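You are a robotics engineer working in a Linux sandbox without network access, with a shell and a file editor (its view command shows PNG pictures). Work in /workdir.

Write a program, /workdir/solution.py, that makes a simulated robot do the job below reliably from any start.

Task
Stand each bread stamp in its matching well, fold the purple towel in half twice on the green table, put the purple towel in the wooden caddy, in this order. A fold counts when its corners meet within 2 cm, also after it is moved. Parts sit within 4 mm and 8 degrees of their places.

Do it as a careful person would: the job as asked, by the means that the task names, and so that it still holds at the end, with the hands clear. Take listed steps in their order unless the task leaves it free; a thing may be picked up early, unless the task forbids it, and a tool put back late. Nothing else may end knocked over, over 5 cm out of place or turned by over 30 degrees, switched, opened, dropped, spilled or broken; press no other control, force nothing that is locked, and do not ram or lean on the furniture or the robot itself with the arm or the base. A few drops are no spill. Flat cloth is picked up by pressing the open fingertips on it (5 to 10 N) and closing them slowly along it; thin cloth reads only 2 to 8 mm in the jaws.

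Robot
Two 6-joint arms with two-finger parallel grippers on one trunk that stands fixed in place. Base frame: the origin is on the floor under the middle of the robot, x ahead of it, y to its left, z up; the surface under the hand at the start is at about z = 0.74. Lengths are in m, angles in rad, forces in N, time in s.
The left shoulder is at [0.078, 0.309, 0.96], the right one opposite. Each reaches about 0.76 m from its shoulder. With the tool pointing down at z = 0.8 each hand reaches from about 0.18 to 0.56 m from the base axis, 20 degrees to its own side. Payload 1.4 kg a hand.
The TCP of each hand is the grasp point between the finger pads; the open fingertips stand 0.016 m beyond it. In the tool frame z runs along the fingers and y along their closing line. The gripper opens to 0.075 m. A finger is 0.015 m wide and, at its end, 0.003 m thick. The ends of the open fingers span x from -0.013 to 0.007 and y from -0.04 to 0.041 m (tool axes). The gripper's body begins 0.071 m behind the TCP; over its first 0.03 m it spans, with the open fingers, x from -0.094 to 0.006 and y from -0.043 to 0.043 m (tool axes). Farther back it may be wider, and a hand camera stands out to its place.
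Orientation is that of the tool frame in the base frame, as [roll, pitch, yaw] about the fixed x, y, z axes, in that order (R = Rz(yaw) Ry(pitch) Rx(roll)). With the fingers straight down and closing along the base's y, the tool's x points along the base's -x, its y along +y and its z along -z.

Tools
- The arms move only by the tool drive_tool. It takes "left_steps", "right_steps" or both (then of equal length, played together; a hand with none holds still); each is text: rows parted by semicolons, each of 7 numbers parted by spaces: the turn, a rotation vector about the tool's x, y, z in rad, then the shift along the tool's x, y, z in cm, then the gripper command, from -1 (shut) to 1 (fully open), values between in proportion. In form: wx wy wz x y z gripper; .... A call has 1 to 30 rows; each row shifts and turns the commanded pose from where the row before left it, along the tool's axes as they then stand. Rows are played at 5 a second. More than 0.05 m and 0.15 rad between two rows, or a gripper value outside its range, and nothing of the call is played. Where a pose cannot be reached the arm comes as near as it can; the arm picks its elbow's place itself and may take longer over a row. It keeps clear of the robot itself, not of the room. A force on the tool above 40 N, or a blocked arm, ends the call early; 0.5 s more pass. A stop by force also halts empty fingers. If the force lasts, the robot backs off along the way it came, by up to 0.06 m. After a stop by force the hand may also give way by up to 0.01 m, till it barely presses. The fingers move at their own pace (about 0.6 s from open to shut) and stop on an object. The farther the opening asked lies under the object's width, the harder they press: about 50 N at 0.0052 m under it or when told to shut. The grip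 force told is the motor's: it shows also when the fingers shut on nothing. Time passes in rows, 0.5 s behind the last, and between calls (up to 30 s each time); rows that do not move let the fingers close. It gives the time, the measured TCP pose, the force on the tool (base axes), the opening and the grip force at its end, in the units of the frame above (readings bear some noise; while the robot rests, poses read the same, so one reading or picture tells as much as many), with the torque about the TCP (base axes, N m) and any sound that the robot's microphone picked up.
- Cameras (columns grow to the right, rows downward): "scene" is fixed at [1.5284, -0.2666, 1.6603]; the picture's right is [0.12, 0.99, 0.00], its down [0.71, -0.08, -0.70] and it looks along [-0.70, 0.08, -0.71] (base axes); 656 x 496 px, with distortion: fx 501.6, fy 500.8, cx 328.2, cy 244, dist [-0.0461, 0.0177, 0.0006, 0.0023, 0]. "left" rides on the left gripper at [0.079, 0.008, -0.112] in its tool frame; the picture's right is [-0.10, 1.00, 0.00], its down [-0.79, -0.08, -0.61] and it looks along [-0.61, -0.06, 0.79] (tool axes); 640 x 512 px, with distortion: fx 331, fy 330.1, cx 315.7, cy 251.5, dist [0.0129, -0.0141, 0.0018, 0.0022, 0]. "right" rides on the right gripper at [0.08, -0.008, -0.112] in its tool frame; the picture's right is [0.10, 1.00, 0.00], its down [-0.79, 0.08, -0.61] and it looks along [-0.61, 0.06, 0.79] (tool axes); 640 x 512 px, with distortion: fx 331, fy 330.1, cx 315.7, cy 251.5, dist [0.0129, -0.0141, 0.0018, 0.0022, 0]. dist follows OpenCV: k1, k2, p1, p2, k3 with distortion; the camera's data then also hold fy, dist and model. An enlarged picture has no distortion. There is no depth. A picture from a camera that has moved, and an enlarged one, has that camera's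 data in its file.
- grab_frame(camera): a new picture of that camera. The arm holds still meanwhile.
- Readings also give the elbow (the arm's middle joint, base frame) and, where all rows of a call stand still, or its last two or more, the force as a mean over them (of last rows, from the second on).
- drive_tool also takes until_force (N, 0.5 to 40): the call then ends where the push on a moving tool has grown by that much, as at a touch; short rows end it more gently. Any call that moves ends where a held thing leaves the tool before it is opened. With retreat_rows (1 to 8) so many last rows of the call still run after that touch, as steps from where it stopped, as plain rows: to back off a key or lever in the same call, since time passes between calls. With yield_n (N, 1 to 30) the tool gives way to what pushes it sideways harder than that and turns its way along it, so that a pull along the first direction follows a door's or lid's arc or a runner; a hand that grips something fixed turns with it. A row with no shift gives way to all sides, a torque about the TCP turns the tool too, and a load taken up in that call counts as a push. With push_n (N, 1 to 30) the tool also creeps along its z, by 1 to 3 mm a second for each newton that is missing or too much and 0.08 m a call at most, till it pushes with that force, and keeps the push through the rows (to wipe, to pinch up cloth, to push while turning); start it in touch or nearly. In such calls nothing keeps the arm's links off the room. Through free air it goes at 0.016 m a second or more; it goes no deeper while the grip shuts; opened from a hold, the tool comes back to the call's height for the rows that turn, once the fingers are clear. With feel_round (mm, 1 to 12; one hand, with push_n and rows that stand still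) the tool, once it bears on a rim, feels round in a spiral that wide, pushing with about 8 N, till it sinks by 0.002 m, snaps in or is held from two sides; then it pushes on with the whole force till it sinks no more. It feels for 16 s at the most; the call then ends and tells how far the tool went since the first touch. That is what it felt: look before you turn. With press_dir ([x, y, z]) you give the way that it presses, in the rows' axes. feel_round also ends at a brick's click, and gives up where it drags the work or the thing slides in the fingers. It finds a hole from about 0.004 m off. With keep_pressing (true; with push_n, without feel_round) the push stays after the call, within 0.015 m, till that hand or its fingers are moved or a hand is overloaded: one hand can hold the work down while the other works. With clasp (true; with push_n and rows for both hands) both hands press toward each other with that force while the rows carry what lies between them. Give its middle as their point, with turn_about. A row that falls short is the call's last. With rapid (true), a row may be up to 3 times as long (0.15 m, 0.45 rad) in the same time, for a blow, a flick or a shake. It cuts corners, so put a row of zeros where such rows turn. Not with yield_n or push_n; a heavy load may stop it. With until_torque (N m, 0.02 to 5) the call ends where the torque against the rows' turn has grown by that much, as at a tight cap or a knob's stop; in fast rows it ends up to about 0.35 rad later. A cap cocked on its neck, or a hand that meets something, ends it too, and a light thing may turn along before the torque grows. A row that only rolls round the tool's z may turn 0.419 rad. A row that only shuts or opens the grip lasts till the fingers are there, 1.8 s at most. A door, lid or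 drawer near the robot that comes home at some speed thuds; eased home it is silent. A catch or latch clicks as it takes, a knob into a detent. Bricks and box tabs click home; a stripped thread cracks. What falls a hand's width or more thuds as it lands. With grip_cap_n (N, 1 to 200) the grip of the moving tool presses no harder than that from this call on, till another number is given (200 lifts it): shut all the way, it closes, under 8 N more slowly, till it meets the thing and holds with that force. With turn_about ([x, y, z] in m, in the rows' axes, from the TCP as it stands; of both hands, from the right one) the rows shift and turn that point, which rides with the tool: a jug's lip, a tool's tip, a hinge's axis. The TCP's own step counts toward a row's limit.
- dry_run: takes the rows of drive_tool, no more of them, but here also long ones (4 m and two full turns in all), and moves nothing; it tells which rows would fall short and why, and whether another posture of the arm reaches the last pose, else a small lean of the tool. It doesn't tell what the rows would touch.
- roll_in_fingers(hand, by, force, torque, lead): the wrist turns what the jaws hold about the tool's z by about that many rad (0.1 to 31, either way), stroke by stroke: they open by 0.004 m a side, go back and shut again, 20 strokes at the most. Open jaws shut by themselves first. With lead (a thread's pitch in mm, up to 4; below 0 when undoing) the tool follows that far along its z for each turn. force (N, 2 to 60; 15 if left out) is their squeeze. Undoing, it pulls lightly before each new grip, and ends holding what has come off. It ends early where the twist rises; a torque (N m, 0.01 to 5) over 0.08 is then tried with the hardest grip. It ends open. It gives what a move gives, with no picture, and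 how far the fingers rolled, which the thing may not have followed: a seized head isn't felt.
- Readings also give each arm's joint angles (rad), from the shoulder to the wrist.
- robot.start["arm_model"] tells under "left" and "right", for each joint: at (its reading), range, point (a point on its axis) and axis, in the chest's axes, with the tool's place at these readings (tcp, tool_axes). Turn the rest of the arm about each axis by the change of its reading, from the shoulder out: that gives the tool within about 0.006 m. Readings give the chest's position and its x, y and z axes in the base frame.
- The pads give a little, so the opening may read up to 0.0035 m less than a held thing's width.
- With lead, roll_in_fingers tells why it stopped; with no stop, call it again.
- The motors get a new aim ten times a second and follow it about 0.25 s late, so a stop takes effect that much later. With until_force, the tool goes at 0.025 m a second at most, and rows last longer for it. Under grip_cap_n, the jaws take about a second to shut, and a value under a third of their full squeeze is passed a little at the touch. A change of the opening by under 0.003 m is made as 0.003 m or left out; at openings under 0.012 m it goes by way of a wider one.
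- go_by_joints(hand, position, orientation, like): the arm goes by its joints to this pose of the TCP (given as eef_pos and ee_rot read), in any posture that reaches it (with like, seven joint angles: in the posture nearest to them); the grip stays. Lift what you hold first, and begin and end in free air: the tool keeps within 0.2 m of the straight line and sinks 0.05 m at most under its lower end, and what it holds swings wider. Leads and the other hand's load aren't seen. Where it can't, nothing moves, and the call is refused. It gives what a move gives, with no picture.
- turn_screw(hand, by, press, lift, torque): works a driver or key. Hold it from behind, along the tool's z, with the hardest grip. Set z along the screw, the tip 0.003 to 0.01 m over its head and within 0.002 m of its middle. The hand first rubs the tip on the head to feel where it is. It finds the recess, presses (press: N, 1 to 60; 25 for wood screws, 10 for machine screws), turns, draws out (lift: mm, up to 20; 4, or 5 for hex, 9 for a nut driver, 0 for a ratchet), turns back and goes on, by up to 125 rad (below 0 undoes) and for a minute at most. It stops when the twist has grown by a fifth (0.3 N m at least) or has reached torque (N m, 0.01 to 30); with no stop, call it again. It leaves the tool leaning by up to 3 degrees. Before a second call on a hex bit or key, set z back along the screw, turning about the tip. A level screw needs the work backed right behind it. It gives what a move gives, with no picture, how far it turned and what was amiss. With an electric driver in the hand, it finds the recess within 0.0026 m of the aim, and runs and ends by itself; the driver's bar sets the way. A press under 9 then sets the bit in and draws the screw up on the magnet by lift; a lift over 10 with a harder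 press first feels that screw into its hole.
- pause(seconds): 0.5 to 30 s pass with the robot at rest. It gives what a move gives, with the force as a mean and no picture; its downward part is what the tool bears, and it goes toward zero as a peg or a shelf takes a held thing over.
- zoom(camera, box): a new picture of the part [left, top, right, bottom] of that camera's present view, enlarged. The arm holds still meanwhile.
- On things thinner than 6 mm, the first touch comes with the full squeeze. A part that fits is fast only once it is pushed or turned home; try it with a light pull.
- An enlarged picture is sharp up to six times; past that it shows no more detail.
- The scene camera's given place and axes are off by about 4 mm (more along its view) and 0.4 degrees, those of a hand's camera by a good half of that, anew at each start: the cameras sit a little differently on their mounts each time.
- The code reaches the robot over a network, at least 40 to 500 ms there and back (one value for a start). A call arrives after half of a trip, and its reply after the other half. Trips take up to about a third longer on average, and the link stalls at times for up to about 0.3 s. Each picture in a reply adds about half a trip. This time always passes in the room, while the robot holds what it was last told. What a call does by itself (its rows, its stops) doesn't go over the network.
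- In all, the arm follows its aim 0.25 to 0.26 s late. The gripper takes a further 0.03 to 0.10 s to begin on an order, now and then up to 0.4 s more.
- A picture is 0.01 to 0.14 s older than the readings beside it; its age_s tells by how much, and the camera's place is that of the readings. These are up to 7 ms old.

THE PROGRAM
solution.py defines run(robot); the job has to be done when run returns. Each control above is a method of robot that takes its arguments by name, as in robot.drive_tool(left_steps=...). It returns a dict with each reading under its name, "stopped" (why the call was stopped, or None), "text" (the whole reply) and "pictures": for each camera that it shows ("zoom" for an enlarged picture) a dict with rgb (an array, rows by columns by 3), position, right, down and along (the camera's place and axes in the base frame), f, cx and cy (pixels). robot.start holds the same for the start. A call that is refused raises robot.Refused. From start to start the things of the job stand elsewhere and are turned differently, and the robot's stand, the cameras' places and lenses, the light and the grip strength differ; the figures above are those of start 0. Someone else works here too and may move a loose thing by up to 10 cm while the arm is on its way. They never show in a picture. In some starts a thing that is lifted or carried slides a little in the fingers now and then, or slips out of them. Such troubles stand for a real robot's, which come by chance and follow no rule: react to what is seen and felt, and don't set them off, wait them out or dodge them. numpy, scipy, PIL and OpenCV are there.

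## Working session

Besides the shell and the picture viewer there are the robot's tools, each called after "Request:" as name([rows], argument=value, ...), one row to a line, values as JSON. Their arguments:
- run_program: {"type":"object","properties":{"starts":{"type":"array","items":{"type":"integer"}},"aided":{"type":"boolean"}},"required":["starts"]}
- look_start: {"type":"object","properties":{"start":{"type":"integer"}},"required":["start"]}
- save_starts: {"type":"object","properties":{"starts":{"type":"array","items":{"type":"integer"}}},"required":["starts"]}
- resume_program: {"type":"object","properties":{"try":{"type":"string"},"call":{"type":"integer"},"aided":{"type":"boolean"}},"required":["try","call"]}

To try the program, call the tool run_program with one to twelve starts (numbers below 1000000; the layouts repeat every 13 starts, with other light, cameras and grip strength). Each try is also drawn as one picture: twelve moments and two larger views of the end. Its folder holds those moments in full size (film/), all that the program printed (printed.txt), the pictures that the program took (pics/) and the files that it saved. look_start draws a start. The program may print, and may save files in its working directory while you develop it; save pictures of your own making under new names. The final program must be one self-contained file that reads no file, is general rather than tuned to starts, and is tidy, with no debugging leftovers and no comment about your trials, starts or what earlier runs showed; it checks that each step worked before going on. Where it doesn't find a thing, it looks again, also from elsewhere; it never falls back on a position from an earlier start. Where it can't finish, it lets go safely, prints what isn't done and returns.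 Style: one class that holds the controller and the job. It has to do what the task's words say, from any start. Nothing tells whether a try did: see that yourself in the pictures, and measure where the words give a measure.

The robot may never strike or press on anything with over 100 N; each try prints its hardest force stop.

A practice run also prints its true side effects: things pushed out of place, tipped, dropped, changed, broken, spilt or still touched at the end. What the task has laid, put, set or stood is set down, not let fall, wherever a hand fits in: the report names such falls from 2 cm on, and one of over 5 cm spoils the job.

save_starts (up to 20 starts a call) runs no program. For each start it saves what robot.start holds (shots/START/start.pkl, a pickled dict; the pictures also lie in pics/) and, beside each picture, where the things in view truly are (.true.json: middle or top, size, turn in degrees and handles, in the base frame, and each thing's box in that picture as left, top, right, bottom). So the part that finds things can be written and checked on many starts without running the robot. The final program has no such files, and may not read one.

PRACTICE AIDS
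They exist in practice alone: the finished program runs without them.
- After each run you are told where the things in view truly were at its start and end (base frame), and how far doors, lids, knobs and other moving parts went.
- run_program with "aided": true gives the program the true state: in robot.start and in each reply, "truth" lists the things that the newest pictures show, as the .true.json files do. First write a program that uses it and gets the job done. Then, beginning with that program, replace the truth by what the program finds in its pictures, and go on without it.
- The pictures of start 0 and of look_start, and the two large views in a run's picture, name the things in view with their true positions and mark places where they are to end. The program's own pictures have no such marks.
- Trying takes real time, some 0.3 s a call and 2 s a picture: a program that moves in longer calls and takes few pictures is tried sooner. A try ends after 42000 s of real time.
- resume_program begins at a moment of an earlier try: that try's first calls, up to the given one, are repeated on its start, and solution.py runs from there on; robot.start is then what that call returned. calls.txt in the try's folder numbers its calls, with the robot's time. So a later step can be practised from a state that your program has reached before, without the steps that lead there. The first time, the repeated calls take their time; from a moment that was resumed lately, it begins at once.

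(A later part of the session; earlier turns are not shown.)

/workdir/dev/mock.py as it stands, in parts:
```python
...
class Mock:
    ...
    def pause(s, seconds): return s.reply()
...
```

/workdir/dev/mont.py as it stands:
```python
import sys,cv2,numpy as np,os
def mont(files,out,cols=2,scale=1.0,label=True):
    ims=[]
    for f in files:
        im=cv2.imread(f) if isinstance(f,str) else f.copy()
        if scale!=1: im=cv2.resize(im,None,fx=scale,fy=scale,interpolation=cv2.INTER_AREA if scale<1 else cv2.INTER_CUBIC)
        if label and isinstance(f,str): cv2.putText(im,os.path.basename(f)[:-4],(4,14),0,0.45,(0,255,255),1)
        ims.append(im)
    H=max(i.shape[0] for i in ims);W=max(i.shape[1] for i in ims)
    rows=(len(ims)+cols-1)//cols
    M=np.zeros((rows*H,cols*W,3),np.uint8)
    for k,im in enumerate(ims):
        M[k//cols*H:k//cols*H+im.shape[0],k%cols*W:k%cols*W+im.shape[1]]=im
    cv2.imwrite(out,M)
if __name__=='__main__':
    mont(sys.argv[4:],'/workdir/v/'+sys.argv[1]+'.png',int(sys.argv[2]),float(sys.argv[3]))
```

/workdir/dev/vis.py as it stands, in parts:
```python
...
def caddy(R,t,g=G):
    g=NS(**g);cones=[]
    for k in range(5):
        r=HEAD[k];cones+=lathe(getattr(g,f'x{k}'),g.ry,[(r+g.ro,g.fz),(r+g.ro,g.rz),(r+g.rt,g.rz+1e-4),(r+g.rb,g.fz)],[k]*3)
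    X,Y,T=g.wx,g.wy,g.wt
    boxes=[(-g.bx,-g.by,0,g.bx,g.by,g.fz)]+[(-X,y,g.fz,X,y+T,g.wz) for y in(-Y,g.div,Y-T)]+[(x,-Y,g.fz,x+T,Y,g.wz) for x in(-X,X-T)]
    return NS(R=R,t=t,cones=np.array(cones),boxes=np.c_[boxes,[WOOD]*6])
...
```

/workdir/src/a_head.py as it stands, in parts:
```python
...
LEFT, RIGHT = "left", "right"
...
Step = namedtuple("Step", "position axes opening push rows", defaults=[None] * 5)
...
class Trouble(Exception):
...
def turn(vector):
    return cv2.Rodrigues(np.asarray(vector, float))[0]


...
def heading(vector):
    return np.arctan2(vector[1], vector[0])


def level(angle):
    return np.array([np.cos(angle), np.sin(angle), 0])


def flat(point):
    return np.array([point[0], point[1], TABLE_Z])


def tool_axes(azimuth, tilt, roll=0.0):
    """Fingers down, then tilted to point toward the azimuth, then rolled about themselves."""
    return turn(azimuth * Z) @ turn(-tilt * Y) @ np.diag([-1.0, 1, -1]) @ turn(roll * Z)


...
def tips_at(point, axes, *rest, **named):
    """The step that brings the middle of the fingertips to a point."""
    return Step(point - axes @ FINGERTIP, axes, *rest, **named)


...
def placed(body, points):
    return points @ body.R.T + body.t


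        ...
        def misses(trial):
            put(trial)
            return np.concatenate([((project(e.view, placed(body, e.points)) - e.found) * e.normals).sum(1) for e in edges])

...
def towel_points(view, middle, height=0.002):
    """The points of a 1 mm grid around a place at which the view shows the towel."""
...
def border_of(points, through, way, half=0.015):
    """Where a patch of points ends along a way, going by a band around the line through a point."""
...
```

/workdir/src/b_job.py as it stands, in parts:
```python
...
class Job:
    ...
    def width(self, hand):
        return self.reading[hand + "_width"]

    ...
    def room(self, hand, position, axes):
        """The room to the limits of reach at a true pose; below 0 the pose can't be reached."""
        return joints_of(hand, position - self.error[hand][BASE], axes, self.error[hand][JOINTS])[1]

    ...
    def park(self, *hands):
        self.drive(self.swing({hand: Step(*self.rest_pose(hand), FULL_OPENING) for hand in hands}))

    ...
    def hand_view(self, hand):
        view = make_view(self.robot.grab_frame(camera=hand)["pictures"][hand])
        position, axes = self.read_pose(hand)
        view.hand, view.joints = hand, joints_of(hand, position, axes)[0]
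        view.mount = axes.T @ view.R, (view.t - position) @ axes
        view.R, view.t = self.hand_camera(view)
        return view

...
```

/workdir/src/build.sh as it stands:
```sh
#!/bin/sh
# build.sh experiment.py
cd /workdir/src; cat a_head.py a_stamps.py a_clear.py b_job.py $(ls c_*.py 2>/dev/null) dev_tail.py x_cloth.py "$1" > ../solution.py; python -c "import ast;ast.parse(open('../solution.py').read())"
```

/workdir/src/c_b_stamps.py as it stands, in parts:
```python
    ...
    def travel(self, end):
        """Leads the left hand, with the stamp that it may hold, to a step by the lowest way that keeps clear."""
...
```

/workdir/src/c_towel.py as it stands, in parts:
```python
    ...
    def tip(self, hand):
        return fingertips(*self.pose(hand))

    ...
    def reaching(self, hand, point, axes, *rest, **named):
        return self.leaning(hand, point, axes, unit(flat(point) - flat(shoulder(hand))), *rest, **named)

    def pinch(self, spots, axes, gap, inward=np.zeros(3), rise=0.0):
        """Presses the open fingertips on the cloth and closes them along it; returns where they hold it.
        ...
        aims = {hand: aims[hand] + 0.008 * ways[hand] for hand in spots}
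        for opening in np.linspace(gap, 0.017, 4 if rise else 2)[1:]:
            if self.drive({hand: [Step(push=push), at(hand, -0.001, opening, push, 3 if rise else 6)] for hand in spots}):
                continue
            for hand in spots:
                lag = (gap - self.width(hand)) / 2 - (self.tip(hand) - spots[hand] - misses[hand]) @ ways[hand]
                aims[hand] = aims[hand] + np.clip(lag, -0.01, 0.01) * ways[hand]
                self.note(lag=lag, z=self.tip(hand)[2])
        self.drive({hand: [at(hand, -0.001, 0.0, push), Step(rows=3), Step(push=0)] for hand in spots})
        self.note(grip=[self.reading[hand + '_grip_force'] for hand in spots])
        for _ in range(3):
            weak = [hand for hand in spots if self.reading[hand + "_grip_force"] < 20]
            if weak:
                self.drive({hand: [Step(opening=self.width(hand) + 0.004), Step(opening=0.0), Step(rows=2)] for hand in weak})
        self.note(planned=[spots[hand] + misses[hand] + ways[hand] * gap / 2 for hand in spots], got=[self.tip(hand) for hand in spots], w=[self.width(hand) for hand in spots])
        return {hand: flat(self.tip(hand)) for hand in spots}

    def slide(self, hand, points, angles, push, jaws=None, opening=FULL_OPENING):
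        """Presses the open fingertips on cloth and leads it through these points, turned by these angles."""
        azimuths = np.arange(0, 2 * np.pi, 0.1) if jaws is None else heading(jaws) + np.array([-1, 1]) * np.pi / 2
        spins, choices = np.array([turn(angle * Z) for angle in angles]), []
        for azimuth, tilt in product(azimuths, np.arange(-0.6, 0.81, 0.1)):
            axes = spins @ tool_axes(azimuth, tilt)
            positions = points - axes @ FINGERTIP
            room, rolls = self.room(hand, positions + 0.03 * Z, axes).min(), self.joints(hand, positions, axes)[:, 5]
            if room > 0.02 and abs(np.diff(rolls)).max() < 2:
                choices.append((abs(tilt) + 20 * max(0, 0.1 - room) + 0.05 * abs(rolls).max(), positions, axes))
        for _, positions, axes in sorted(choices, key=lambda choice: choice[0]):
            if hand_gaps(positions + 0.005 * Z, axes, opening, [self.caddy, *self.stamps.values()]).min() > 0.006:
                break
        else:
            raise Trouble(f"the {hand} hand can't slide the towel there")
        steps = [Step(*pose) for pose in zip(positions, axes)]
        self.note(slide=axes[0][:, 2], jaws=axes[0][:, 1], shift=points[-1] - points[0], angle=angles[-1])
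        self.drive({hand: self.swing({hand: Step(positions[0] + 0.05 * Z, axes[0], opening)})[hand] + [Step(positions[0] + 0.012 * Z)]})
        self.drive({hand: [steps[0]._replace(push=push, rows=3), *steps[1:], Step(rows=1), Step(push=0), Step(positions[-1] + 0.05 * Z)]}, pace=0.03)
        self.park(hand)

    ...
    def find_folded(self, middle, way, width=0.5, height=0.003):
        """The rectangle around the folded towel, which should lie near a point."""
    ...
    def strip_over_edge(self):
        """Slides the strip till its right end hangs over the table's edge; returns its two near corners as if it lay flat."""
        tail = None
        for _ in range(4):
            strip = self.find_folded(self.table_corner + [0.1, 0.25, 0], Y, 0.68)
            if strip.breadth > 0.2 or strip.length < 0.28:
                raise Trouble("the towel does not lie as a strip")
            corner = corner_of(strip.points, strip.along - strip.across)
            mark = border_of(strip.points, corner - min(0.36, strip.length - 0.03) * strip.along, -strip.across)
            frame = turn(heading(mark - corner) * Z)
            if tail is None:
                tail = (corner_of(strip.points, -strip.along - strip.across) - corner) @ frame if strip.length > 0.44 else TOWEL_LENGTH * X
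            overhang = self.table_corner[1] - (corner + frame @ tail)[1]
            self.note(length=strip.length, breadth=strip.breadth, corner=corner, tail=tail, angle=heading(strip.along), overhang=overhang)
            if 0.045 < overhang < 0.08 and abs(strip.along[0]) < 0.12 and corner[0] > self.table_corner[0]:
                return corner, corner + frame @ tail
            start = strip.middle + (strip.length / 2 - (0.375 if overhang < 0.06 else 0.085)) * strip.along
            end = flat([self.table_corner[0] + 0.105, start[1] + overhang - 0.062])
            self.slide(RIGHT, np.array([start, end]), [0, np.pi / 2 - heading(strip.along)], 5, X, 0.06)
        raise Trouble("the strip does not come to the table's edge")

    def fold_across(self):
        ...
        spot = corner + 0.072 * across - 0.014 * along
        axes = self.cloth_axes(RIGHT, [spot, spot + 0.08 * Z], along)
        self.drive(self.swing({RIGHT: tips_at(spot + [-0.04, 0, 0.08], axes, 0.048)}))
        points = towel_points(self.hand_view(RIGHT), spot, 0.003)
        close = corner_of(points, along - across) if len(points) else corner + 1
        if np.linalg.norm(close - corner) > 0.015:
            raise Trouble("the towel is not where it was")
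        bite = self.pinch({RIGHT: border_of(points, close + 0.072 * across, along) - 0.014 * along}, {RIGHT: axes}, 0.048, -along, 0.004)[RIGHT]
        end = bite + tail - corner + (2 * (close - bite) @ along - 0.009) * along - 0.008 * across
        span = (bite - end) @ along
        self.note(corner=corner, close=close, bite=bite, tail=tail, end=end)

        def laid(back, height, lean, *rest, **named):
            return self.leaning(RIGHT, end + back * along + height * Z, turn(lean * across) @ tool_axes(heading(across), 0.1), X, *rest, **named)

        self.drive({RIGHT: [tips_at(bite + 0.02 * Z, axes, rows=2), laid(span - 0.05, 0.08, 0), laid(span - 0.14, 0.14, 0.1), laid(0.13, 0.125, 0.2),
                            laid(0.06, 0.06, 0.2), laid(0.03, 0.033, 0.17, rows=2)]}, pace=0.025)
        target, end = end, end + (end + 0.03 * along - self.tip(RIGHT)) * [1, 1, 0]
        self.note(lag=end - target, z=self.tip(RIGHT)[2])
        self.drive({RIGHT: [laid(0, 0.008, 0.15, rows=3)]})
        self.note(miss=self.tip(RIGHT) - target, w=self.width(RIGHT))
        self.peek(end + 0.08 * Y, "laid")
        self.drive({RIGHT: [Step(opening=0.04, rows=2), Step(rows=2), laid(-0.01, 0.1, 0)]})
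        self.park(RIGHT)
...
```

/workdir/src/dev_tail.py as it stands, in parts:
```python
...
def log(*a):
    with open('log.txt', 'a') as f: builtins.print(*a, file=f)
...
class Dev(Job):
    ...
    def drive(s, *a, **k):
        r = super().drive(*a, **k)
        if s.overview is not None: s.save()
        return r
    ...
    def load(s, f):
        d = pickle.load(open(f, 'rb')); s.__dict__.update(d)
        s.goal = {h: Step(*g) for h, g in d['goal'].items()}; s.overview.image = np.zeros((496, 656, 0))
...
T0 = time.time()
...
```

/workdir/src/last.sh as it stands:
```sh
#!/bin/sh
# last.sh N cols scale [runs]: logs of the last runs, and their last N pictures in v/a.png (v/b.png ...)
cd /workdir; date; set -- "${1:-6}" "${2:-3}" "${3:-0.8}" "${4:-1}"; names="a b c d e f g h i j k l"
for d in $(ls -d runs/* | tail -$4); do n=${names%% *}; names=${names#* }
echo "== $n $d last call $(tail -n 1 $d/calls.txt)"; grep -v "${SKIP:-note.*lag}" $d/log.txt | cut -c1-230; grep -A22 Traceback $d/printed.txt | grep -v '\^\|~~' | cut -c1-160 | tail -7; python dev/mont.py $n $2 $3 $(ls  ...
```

```bash
cd /workdir; python - <<'E'
s=open('src/c_towel.py').read()
a=s.index("        self.drive({hand: [at(hand, -0.001, 0.0, push), Step(rows=3)"); b=s.index("    def slide")
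s=s[:a]+'''        self.drive({hand: [at(hand, -0.001, 0.0, push), Step(rows=2)] for hand in spots})
        bites = {hand: flat(self.tip(hand)) for hand in spots}
        self.note(planned=[spots[hand] + misses[hand] + ways[hand] * gap / 2 for hand in spots], got=[self.tip(hand) for hand in spots], w=[self.width(hand) for hand in spots], grip=[self.reading[hand + '_grip_force'] for hand in spots])
        for _ in range(3):
            weak = [hand for hand in spots if self.reading[hand + "_grip_force"] < 20]
            if weak:
                self.drive({hand: [tips_at(bites[hand], self.goal[hand].axes, push=0)] for hand in spots})
                self.drive({hand: [Step(opening=self.width(hand) + 0.004), Step(opening=0.0), Step(rows=2)] for hand in weak})
                self.note(w=[self.width(hand) for hand in spots], grip=[self.reading[hand + '_grip_force'] for hand in spots])
        return bites

'''+s[b:]
s=s.replace("self.drive({RIGHT: [tips_at(bite + 0.02 * Z, axes, rows=2), laid(span","self.drive({RIGHT: [tips_at(bite + 0.02 * Z, axes, push=0, rows=2), laid(span")
s=s.replace("- 0.009) * along - 0.008 * across","- 0.012) * along - 0.016 * across")
s=s.replace("0.045 < overhang < 0.08","0.052 < overhang < 0.085").replace("overhang - 0.062","overhang - 0.068")
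s=s.replace("""        steps = [Step(*pose) for pose in zip(positions, axes)]
""","""        leg = points[-1] - points[-2]  # the soft joints trail by their friction
        positions[-1] += leg * min(0.3, 0.009 / (np.linalg.norm(leg) + 1e-9))
        steps = [Step(*pose) for pose in zip(positions, axes)]
""")
open('src/c_towel.py','w').write(s)
E
cat > src/e64.py <<'E'
RISE = 0.006
def run(robot):
    j = Dev(robot); j.load('/workdir/runs/084_start0/026_state.pkl')
    def inside(x, y): return placed(j.caddy, np.array([x, y, 0]))
    p = j.find_folded(inside(-0.035, -0.31), j.loop, 0.45); gap = 0.06
    side = border_of(p.points, p.middle + 0.06 * p.along, p.across)
    edge = border_of(p.points, side - 0.025 * p.across, p.along, 0.01)
    axes = tool_axes(heading(p.along) + np.pi / 2, 0)
    j.travel(j.reaching(LEFT, edge - 0.03 * p.along + 0.03 * p.across + 0.08 * Z, axes, gap))
    edge2 = border_of(towel_points(j.hand_view(LEFT), edge, 0.01), edge, p.along, 0.01); j.note(edge=edge, edge2=edge2, side=side)
    spot = edge2 + (0.01 - gap / 2) * p.along
    j.note(room=[j.room(LEFT, *tips_at(spot - a * p.along + 0.012 * Z, turn(l * np.cross(-p.along, Z)) @ axes)[:2]) for a, l in ((0, 0.1), (0.03, 0.2))])
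    bite = j.pinch({LEFT: spot}, {LEFT: axes}, gap, -p.along, RISE)[LEFT]; j.peek(bite - 0.06 * Y, 'pinched', 0.35)
    axes = j.goal[LEFT].axes; whole = np.pi / 2 + heading(j.caddy.R[:, 1]) - heading(p.along)
    def at(p, h, part, *r, **k): return j.reaching(LEFT, p + h * Z, turn(part * whole * Z) @ axes, *r, **k)
    j.drive({LEFT: [at(bite, 0.02, 0, push=0, rows=2), at(bite + 0.01 * Y, 0.055, 0), at(inside(-0.025, -0.16), 0.065, 0)]}, pace=0.025); j.peek(inside(0, -0.22), 'up')
    j.drive({LEFT: [at(inside(-0.01, -0.08), 0.06, 0), at(inside(0.005, -0.01), 0.04, 0.2)]}, pace=0.025); j.peek(inside(0, -0.1), 'in')
    j.drive({LEFT: [at(inside(-0.02, 0.02), 0.03, 0.6), at(inside(-0.07, 0.022), 0.022, 1)]}, pace=0.02); j.peek(inside(0, -0.06), 'turned')
    j.drive({LEFT: [Step(opening=0.03, rows=2), Step(rows=1), at(inside(-0.07, 0.0), 0.15, 1)]})
    j.park(LEFT)
    goal = inside(0, -0.034); want = -j.caddy.R[:, 0]; guess = level(2.7)
    for k in range(3):
        p = j.find_folded(goal, guess, 0.5, 0.012); j.note(length=p.length, breadth=p.breadth, miss=p.middle - goal, ang=heading(p.along))
        if np.linalg.norm(p.middle - goal) < 0.008 and p.along @ want > 0.997: break
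        angle = heading(turn(-heading(p.along) * Z) @ want)
        j.slide(LEFT, np.array([p.middle, goal]) + 0.011 * Z, [0, 1.05 * angle], 7); guess = want
    log('real', time.time() - T0)
E
sh src/build.sh e64.py; timeout 200 python dev/mock.py runs/084_start0/026_state.pkl runs/084_start0/pics/083_zoom 2>&1 | tail -20
```

```text
  note #6 lag -0.0 z 0.739
  note #7 lag 0.0 z 0.739
  note #8 planned [[ 0.4497 -0.1245  0.74  ]] got [[ 0.4497 -0.1245  0.739 ]] w [0.004] grip [50]
    widths 0.004 0.075
    widths 0.004 0.075
    widths 0.004 0.075
    widths 0.004 0.075
  note #18 length 0.26 breadth 0.1704 miss [-0.0297 -0.2812  0.    ] ang 2.1186
  note #18 slide [ 0.1827 -0.6178 -0.7648] jaws [0.9589 0.2837 0.    ] shift [ 0.0297  0.2812 -0.    ] angle 1.059
  note #22 length 0.1704 breadth 0.26 miss [-0.0297 -0.2812  0.    ] ang -2.5938
Traceback (most recent call last):
  File "/workdir/dev/mock.py", line 36, in <module>
    S.run(m); print('mock time', m.t)
    ~~~~~^^^
  File "/workdir/solution.py", line 1554, in run
    j.slide(LEFT, np.array([p.middle, goal]) + 0.011 * Z, [0, 1.05 * angle], 7); guess = want
    ~~~~~~~^^^^^^^^^^^^^^^^^^^^^^^^^^^^^^^^^^^^^^^^^^^^^^^^^^^^^^^^^^^^^^^^^^^^
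  File "/workdir/solution.py", line 1282, in slide
    raise Trouble(f"the {hand} hand can't slide the towel there")
solution.Trouble: the left hand can't slide the towel there
```

Request:
resume_program(try="084_start0", call=60, aided=true)

```text
start 0: the program ran to its end; ended at 189 s after 24 calls; force stops 0; side effects: none; picture: runs/085_start0/film.png
truly, at the start (base frame, m): wooden caddy middle [0.476, 0.097, 0.755], turned 89.0 degrees; smallest bread stamp middle [0.487, 0.3, 0.796], turned 90.0 degrees; small bread stamp middle [0.647, 0.314, 0.796], turned 8.0 degrees; medium bread stamp middle [0.314, 0.441, 0.757], turned -160.0 degrees; large bread stamp middle [0.426, 0.3, 0.796], turned 90.0 degrees; largest bread stamp middle [0.559, 0.333, 0.796], turned -11.0 degrees; purple towel middle [0.459, -0.414, 0.74], its own corners [[0.664, -0.215, 0.741], [0.353, -0.155, 0.742], [0.262, -0.606, 0.741], [0.573, -0.655, 0.715]], 100% lying open; green table top [0.67, -0.03, 0.74], turned 90.0 degrees; wooden caddy top [0.476, 0.061, 0.748], turned 89.0 degrees; stamp board middle [0.49, 0.3, 0.745], turned 90.0 degrees
truly, at the end (base frame, m): wooden caddy middle [0.476, 0.097, 0.755], turned 89.0 degrees; smallest bread stamp middle [0.487, 0.3, 0.796], turned 90.0 degrees; small bread stamp middle [0.647, 0.314, 0.796], turned 8.0 degrees; medium bread stamp middle [0.314, 0.441, 0.757], turned -160.0 degrees; large bread stamp middle [0.426, 0.3, 0.796], turned 90.0 degrees; largest bread stamp middle [0.559, 0.333, 0.796], turned -11.0 degrees; purple towel middle [0.479, 0.063, 0.753], its own corners [[0.579, -0.007, 0.755], [0.575, -0.012, 0.752], [0.592, -0.019, 0.751], [0.59, -0.022, 0.749]], 27%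 lying open; green table top [0.67, -0.03, 0.74], turned 90.0 degrees; wooden caddy top [0.476, 0.061, 0.748], turned 89.0 degrees; stamp board middle [0.49, 0.3, 0.745], turned 90.0 degrees
truly, parts that move: noodle machine crank turns from 0 (shut) to 360 (open) degrees: -0 at the start, -0 to -0 on the way, -0 at the end
```

```bash
cd /workdir; SKIP=routes sh src/last.sh 9 3 0.8
```

```text
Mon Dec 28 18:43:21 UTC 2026
== a runs/085_start0 last call 84 189.2 s zoom
TOWEL seen #1 at [ 0.426 -0.346  0.741] loop,closed,up [ 9 10  6] [10  3  3] [-4  0  2] max 18 top 0.764 open 0.28
  note #3 edge [ 0.4274 -0.0842  0.74  ] edge2 [ 0.433  -0.0935  0.74  ] side [ 0.4802 -0.1233  0.74  ]
  note #3 room [0.1489 0.1065]
  note #4 misses [[-0.0016 -0.0012  0.    ]]
  note #5 lag 0.0067 z 0.7401
  note #6 lag 0.0055 z 0.741
  note #7 lag -0.0286 z 0.7636
  note #8 planned [[ 0.4572 -0.1375  0.74  ]] got [[ 0.462  -0.1375  0.7433]] w [0.008] grip [15.3]
  note #10 w [0.0036] grip [47.3]
TOWEL pinched #11 at [ 0.43  -0.356  0.741] loop,closed,up [ 9 14  6] [10  7  3] [-4  0  2] max 20 top 0.78 open 0.26
    widths 0.0036 0.075
TOWEL up #13 at [ 0.426 -0.264  0.741] loop,closed,up [ 8 15  6] [9 8 3] [-5  0  2] max 21 top 0.837 open 0.23
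    widths 0.0032 0.075
TOWEL in #15 at [ 0.468 -0.121  0.741] loop,closed,up [13 11  4] [16  6  3] [-4  0  2] max 21 top 0.807 open 0.23
    widths 0.0032 0.075
TOWEL turned #17 at [ 0.572 -0.035  0.749] loop,closed,up [11 14  6] [15  9  3] [-2  2  2] max 19 top 0.797 open 0.25
    widths 0.0034 0.075
TOWEL seen #20 at [ 0.572 -0.036  0.749] loop,closed,up [11 15  6] [15 10  3] [-3  2  2] max 20 top 0.785 open 0.27
  note #20 length 0.2547 breadth 0.167 miss [-0.0044  0.0055  0.    ] ang 2.9397
  note #20 slide [ 0.  0. -1.] jaws [0.6313 0.7756 0.    ] shift [ 0.0044 -0.0055 -0.    ] angle 0.1968
TOWEL seen #24 at [ 0.59  -0.022  0.749] loop,closed,up [11 15  6] [15 10  3] [-2  3  2] max 20 top 0.777 open 0.27
  note #24 length 0.2462 breadth 0.1672 miss [-0.0008  0.0019  0.    ] ang 3.0997
real 508.42366456985474
```

View /workdir/v/a.png

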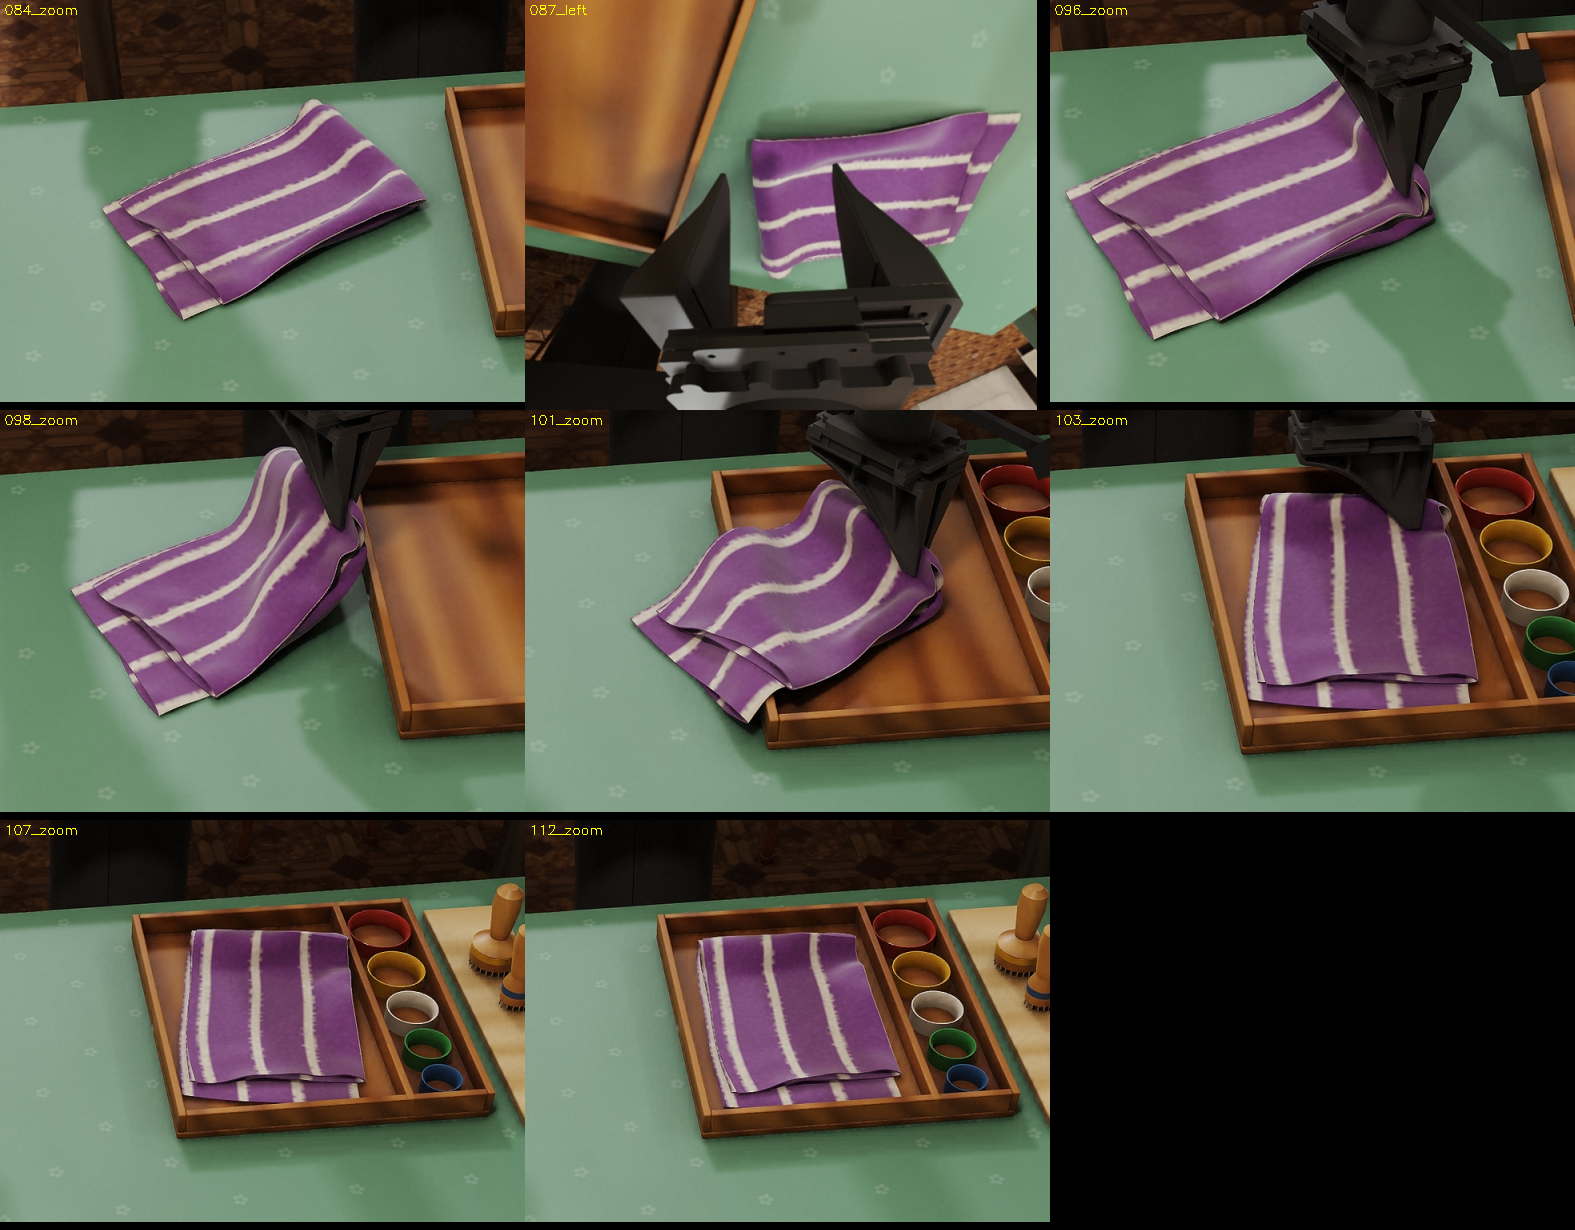

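```bash
cd /workdir; sed -n 60,72p runs/085_start0/calls.txt; cat > src/e65.py <<'E'
def run(robot):
    j = Dev(robot); j.load('/workdir/runs/085_start0/006_state.pkl')
    log(robot.start['text'])
    nxt = pickle.load(open('/workdir/runs/085_start0/007_state.pkl', 'rb'))
    g = Step(*nxt['goal'][LEFT]); log(j.goal[LEFT], g)
    old = j.robot.r.drive_tool
    class R:
        def __getattr__(s, n): return getattr(robot, n)
        def drive_tool(s, **k):
            r = robot.drive_tool(**k); log('ROWS', k); log('\n'.join(l for l in r['text'].split('\n') if not l.startswith('right'))); return r
    j.robot.r = R()
    j.drive({LEFT: [Step(push=4), g._replace(rows=3)]}); log('tip', j.tip(LEFT)); j.peek(j.tip(LEFT), 'a', 0.25)
    j.reading = j.robot.pause(seconds=1); log('tip', j.tip(LEFT))
    j.drive({LEFT: [Step(rows=1)]}); log('tip', j.tip(LEFT)); j.peek(j.tip(LEFT), 'a', 0.25)
E
sh src/build.sh e65.py
```

```text
60 142.1 s drive_tool
61 142.3 s zoom
62 149.5 s drive_tool
63 149.8 s grab_frame
64 151.8 s drive_tool
65 153.4 s drive_tool
66 155.4 s drive_tool
67 157.1 s drive_tool
68 158.5 s drive_tool
69 160.2 s drive_tool
70 162.0 s drive_tool
71 162.2 s zoom
72 164.8 s drive_tool
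```

Request:
resume_program(try="085_start0", call=66, aided=true)

```text
start 0: the program ran to its end; ended at 161 s after 5 calls; force stops 0; side effects: bc towel is still touched; picture: runs/086_start0/film.png
truly, at the start (base frame, m): wooden caddy middle [0.476, 0.097, 0.755], turned 89.0 degrees; smallest bread stamp middle [0.487, 0.3, 0.796], turned 90.0 degrees; small bread stamp middle [0.647, 0.314, 0.796], turned 8.0 degrees; medium bread stamp middle [0.314, 0.441, 0.757], turned -160.0 degrees; large bread stamp middle [0.426, 0.3, 0.796], turned 90.0 degrees; largest bread stamp middle [0.559, 0.333, 0.796], turned -11.0 degrees; purple towel middle [0.459, -0.414, 0.74], its own corners [[0.664, -0.215, 0.741], [0.353, -0.155, 0.742], [0.262, -0.606, 0.741], [0.573, -0.655, 0.715]], 100% lying open; green table top [0.67, -0.03, 0.74], turned 90.0 degrees; wooden caddy top [0.476, 0.061, 0.748], turned 89.0 degrees; stamp board middle [0.49, 0.3, 0.745], turned 90.0 degrees
truly, at the end (base frame, m): wooden caddy middle [0.476, 0.097, 0.755], turned 89.0 degrees; smallest bread stamp middle [0.487, 0.3, 0.796], turned 90.0 degrees; small bread stamp middle [0.647, 0.314, 0.796], turned 8.0 degrees; medium bread stamp middle [0.314, 0.441, 0.757], turned -160.0 degrees; large bread stamp middle [0.426, 0.3, 0.796], turned 90.0 degrees; largest bread stamp middle [0.559, 0.333, 0.796], turned -11.0 degrees; purple towel middle [0.449, -0.218, 0.744], its own corners [[0.435, -0.338, 0.747], [0.428, -0.34, 0.744], [0.432, -0.355, 0.743], [0.43, -0.35, 0.741]], 26% lying open; green table top [0.67, -0.03, 0.74], turned 90.0 degrees; wooden caddy top [0.476, 0.061, 0.748], turned 89.0 degrees; stamp board middle [0.49, 0.3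, 0.745], turned 90.0 degrees
```

```bash
cd /workdir; cat runs/086_start0/log.txt | cut -c1-700; python dev/mont.py a 2 1 runs/086_start0/pics/*.png
```

```text
clock: 155.4
left_eef_pos: [0.4411, -0.1337, 0.7654]
left_ee_rot: [2.937, -0.021, 0.567]
left_force: [5.4, -6.8, 7.0]
left_ft_torque: [0.18, 0.25, 0.03]
left_width: 0.03
left_grip_force: 2.6
left_joint angles: [0.927, 1.285, 0.0, 0.665, 0.986, 1.576, -1.651]
left_elbow: [0.2242, 0.081, 1.035]
right_eef_pos: [0.2428, -0.4209, 1.0632]
right_ee_rot: [3.14, 0.333, 2.587]
right_force: [0.1, -0.2, 1.2]
right_ft_torque: [-0.05, 0.0, 0.0]
right_width: 0.075
right_grip_force: 0.0
right_joint angles: [-0.588, -0.279, 0.0, 1.721, 1.368, 1.559, -0.031]
right_elbow: [0.0161, -0.271, 1.214]
left joints allow a turn about the tool's z of: [0.349, -0.175]
chest position: [-0.0003, 0.0003, 0.9599]
chest axes: [[1.0, 0.0, 0.0002], [0.0, 1.0, -0.0001], [-0.0002, 0.0001, 1.0]]
Step(position=array([ 0.4593, -0.1313,  0.7547]), axes=array([[ 0.8569,  0.5061,  0.0981],
       [ 0.5155, -0.8412, -0.1631],
       [-0.    ,  0.1903, -0.9817]]), opening=np.float64(0.03133333333333334), push=np.float64(4.0), rows=None) Step(position=array([ 0.4657, -0.142 ,  0.7547]), axes=array([[ 0.8569,  0.5052,  0.1024],
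       [ 0.5155, -0.8398, -0.1702],
       [-0.    ,  0.1987, -0.9801]]), opening=np.float64(0.017), push=np.float64(4.0), rows=None)
ROWS {'left_steps': '0.00000 0.00000 0.00000 0.00000 0.00000 0.00000 -0.16444;-0.00227 -0.00010 -0.00006 -0.00850 0.39930 0.11435 -0.29185;-0.00228 -0.00010 -0.00006 -0.00816 0.40325 0.11603 -0.41926;-0.00231 -0.00010 -0.00006 -0.00676 0.42025 0.11930 -0.54667'}
clock: 157.1
left_eef_pos: [0.4637, -0.1633, 0.7897]
left_ee_rot: [2.812, -0.03, 0.572]
left_force: [-5.0, 6.1, 9.2]
left_ft_torque: [-0.02, 0.15, -0.02]
left_width: 0.016
left_grip_force: 3.7
left_joint angles: [0.927, 1.388, 0.0, 0.396, 1.028, 1.576, -1.648]
left_elbow: [0.228, 0.0761, 1.0081]
left joints allow a turn about the tool's z of: [0.349, 0.0]
chest position: [-0.0002, 0.0003, 0.9599]
chest axes: [[1.0, 0.0, 0.0002], [0.0, 1.0, -0.0001], [-0.0002, 0.0001, 1.0]]
tip [ 0.4719 -0.1512  0.7632]
TOWEL a #2 at [ 0.43  -0.35   0.741] loop,closed,up [ 9 10  6] [11  3  3] [-4  0  2] max 18 top 0.769 open 0.26
    widths 0.016 0.075
tip [ 0.4632 -0.1396  0.7412]
ROWS {'left_steps': '0.00000 0.00000 0.00000 0.00000 0.00000 0.00000 -0.54667'}
clock: 160.4
left_eef_pos: [0.4559, -0.1527, 0.7667]
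left_ee_rot: [2.875, -0.024, 0.571]
left_force: [-4.8, 6.5, 3.8]
left_mean force: [-5.01, 7.32, 4.11]
left_ft_torque: [-0.04, -0.02, 0.02]
left_width: 0.0156
left_grip_force: 3.6
left_joint angles: [0.927, 1.408, 0.0, 0.426, 1.038, 1.576, -1.648]
left_elbow: [0.2279, 0.0759, 1.0031]
left joints allow a turn about the tool's z of: [0.349, 0.0]
chest position: [-0.0001, 0.0002, 0.9599]
chest axes: [[1.0, 0.0, 0.0001], [0.0, 1.0, 0.0], [-0.0001, 0.0, 1.0]]
tip [ 0.4632 -0.1396  0.7412]
TOWEL a #5 at [ 0.43  -0.35   0.741] loop,closed,up [ 8 10  6] [10  3  3] [-5 -1  2] max 18 top 0.769 open 0.26
    widths 0.0156 0.075
```

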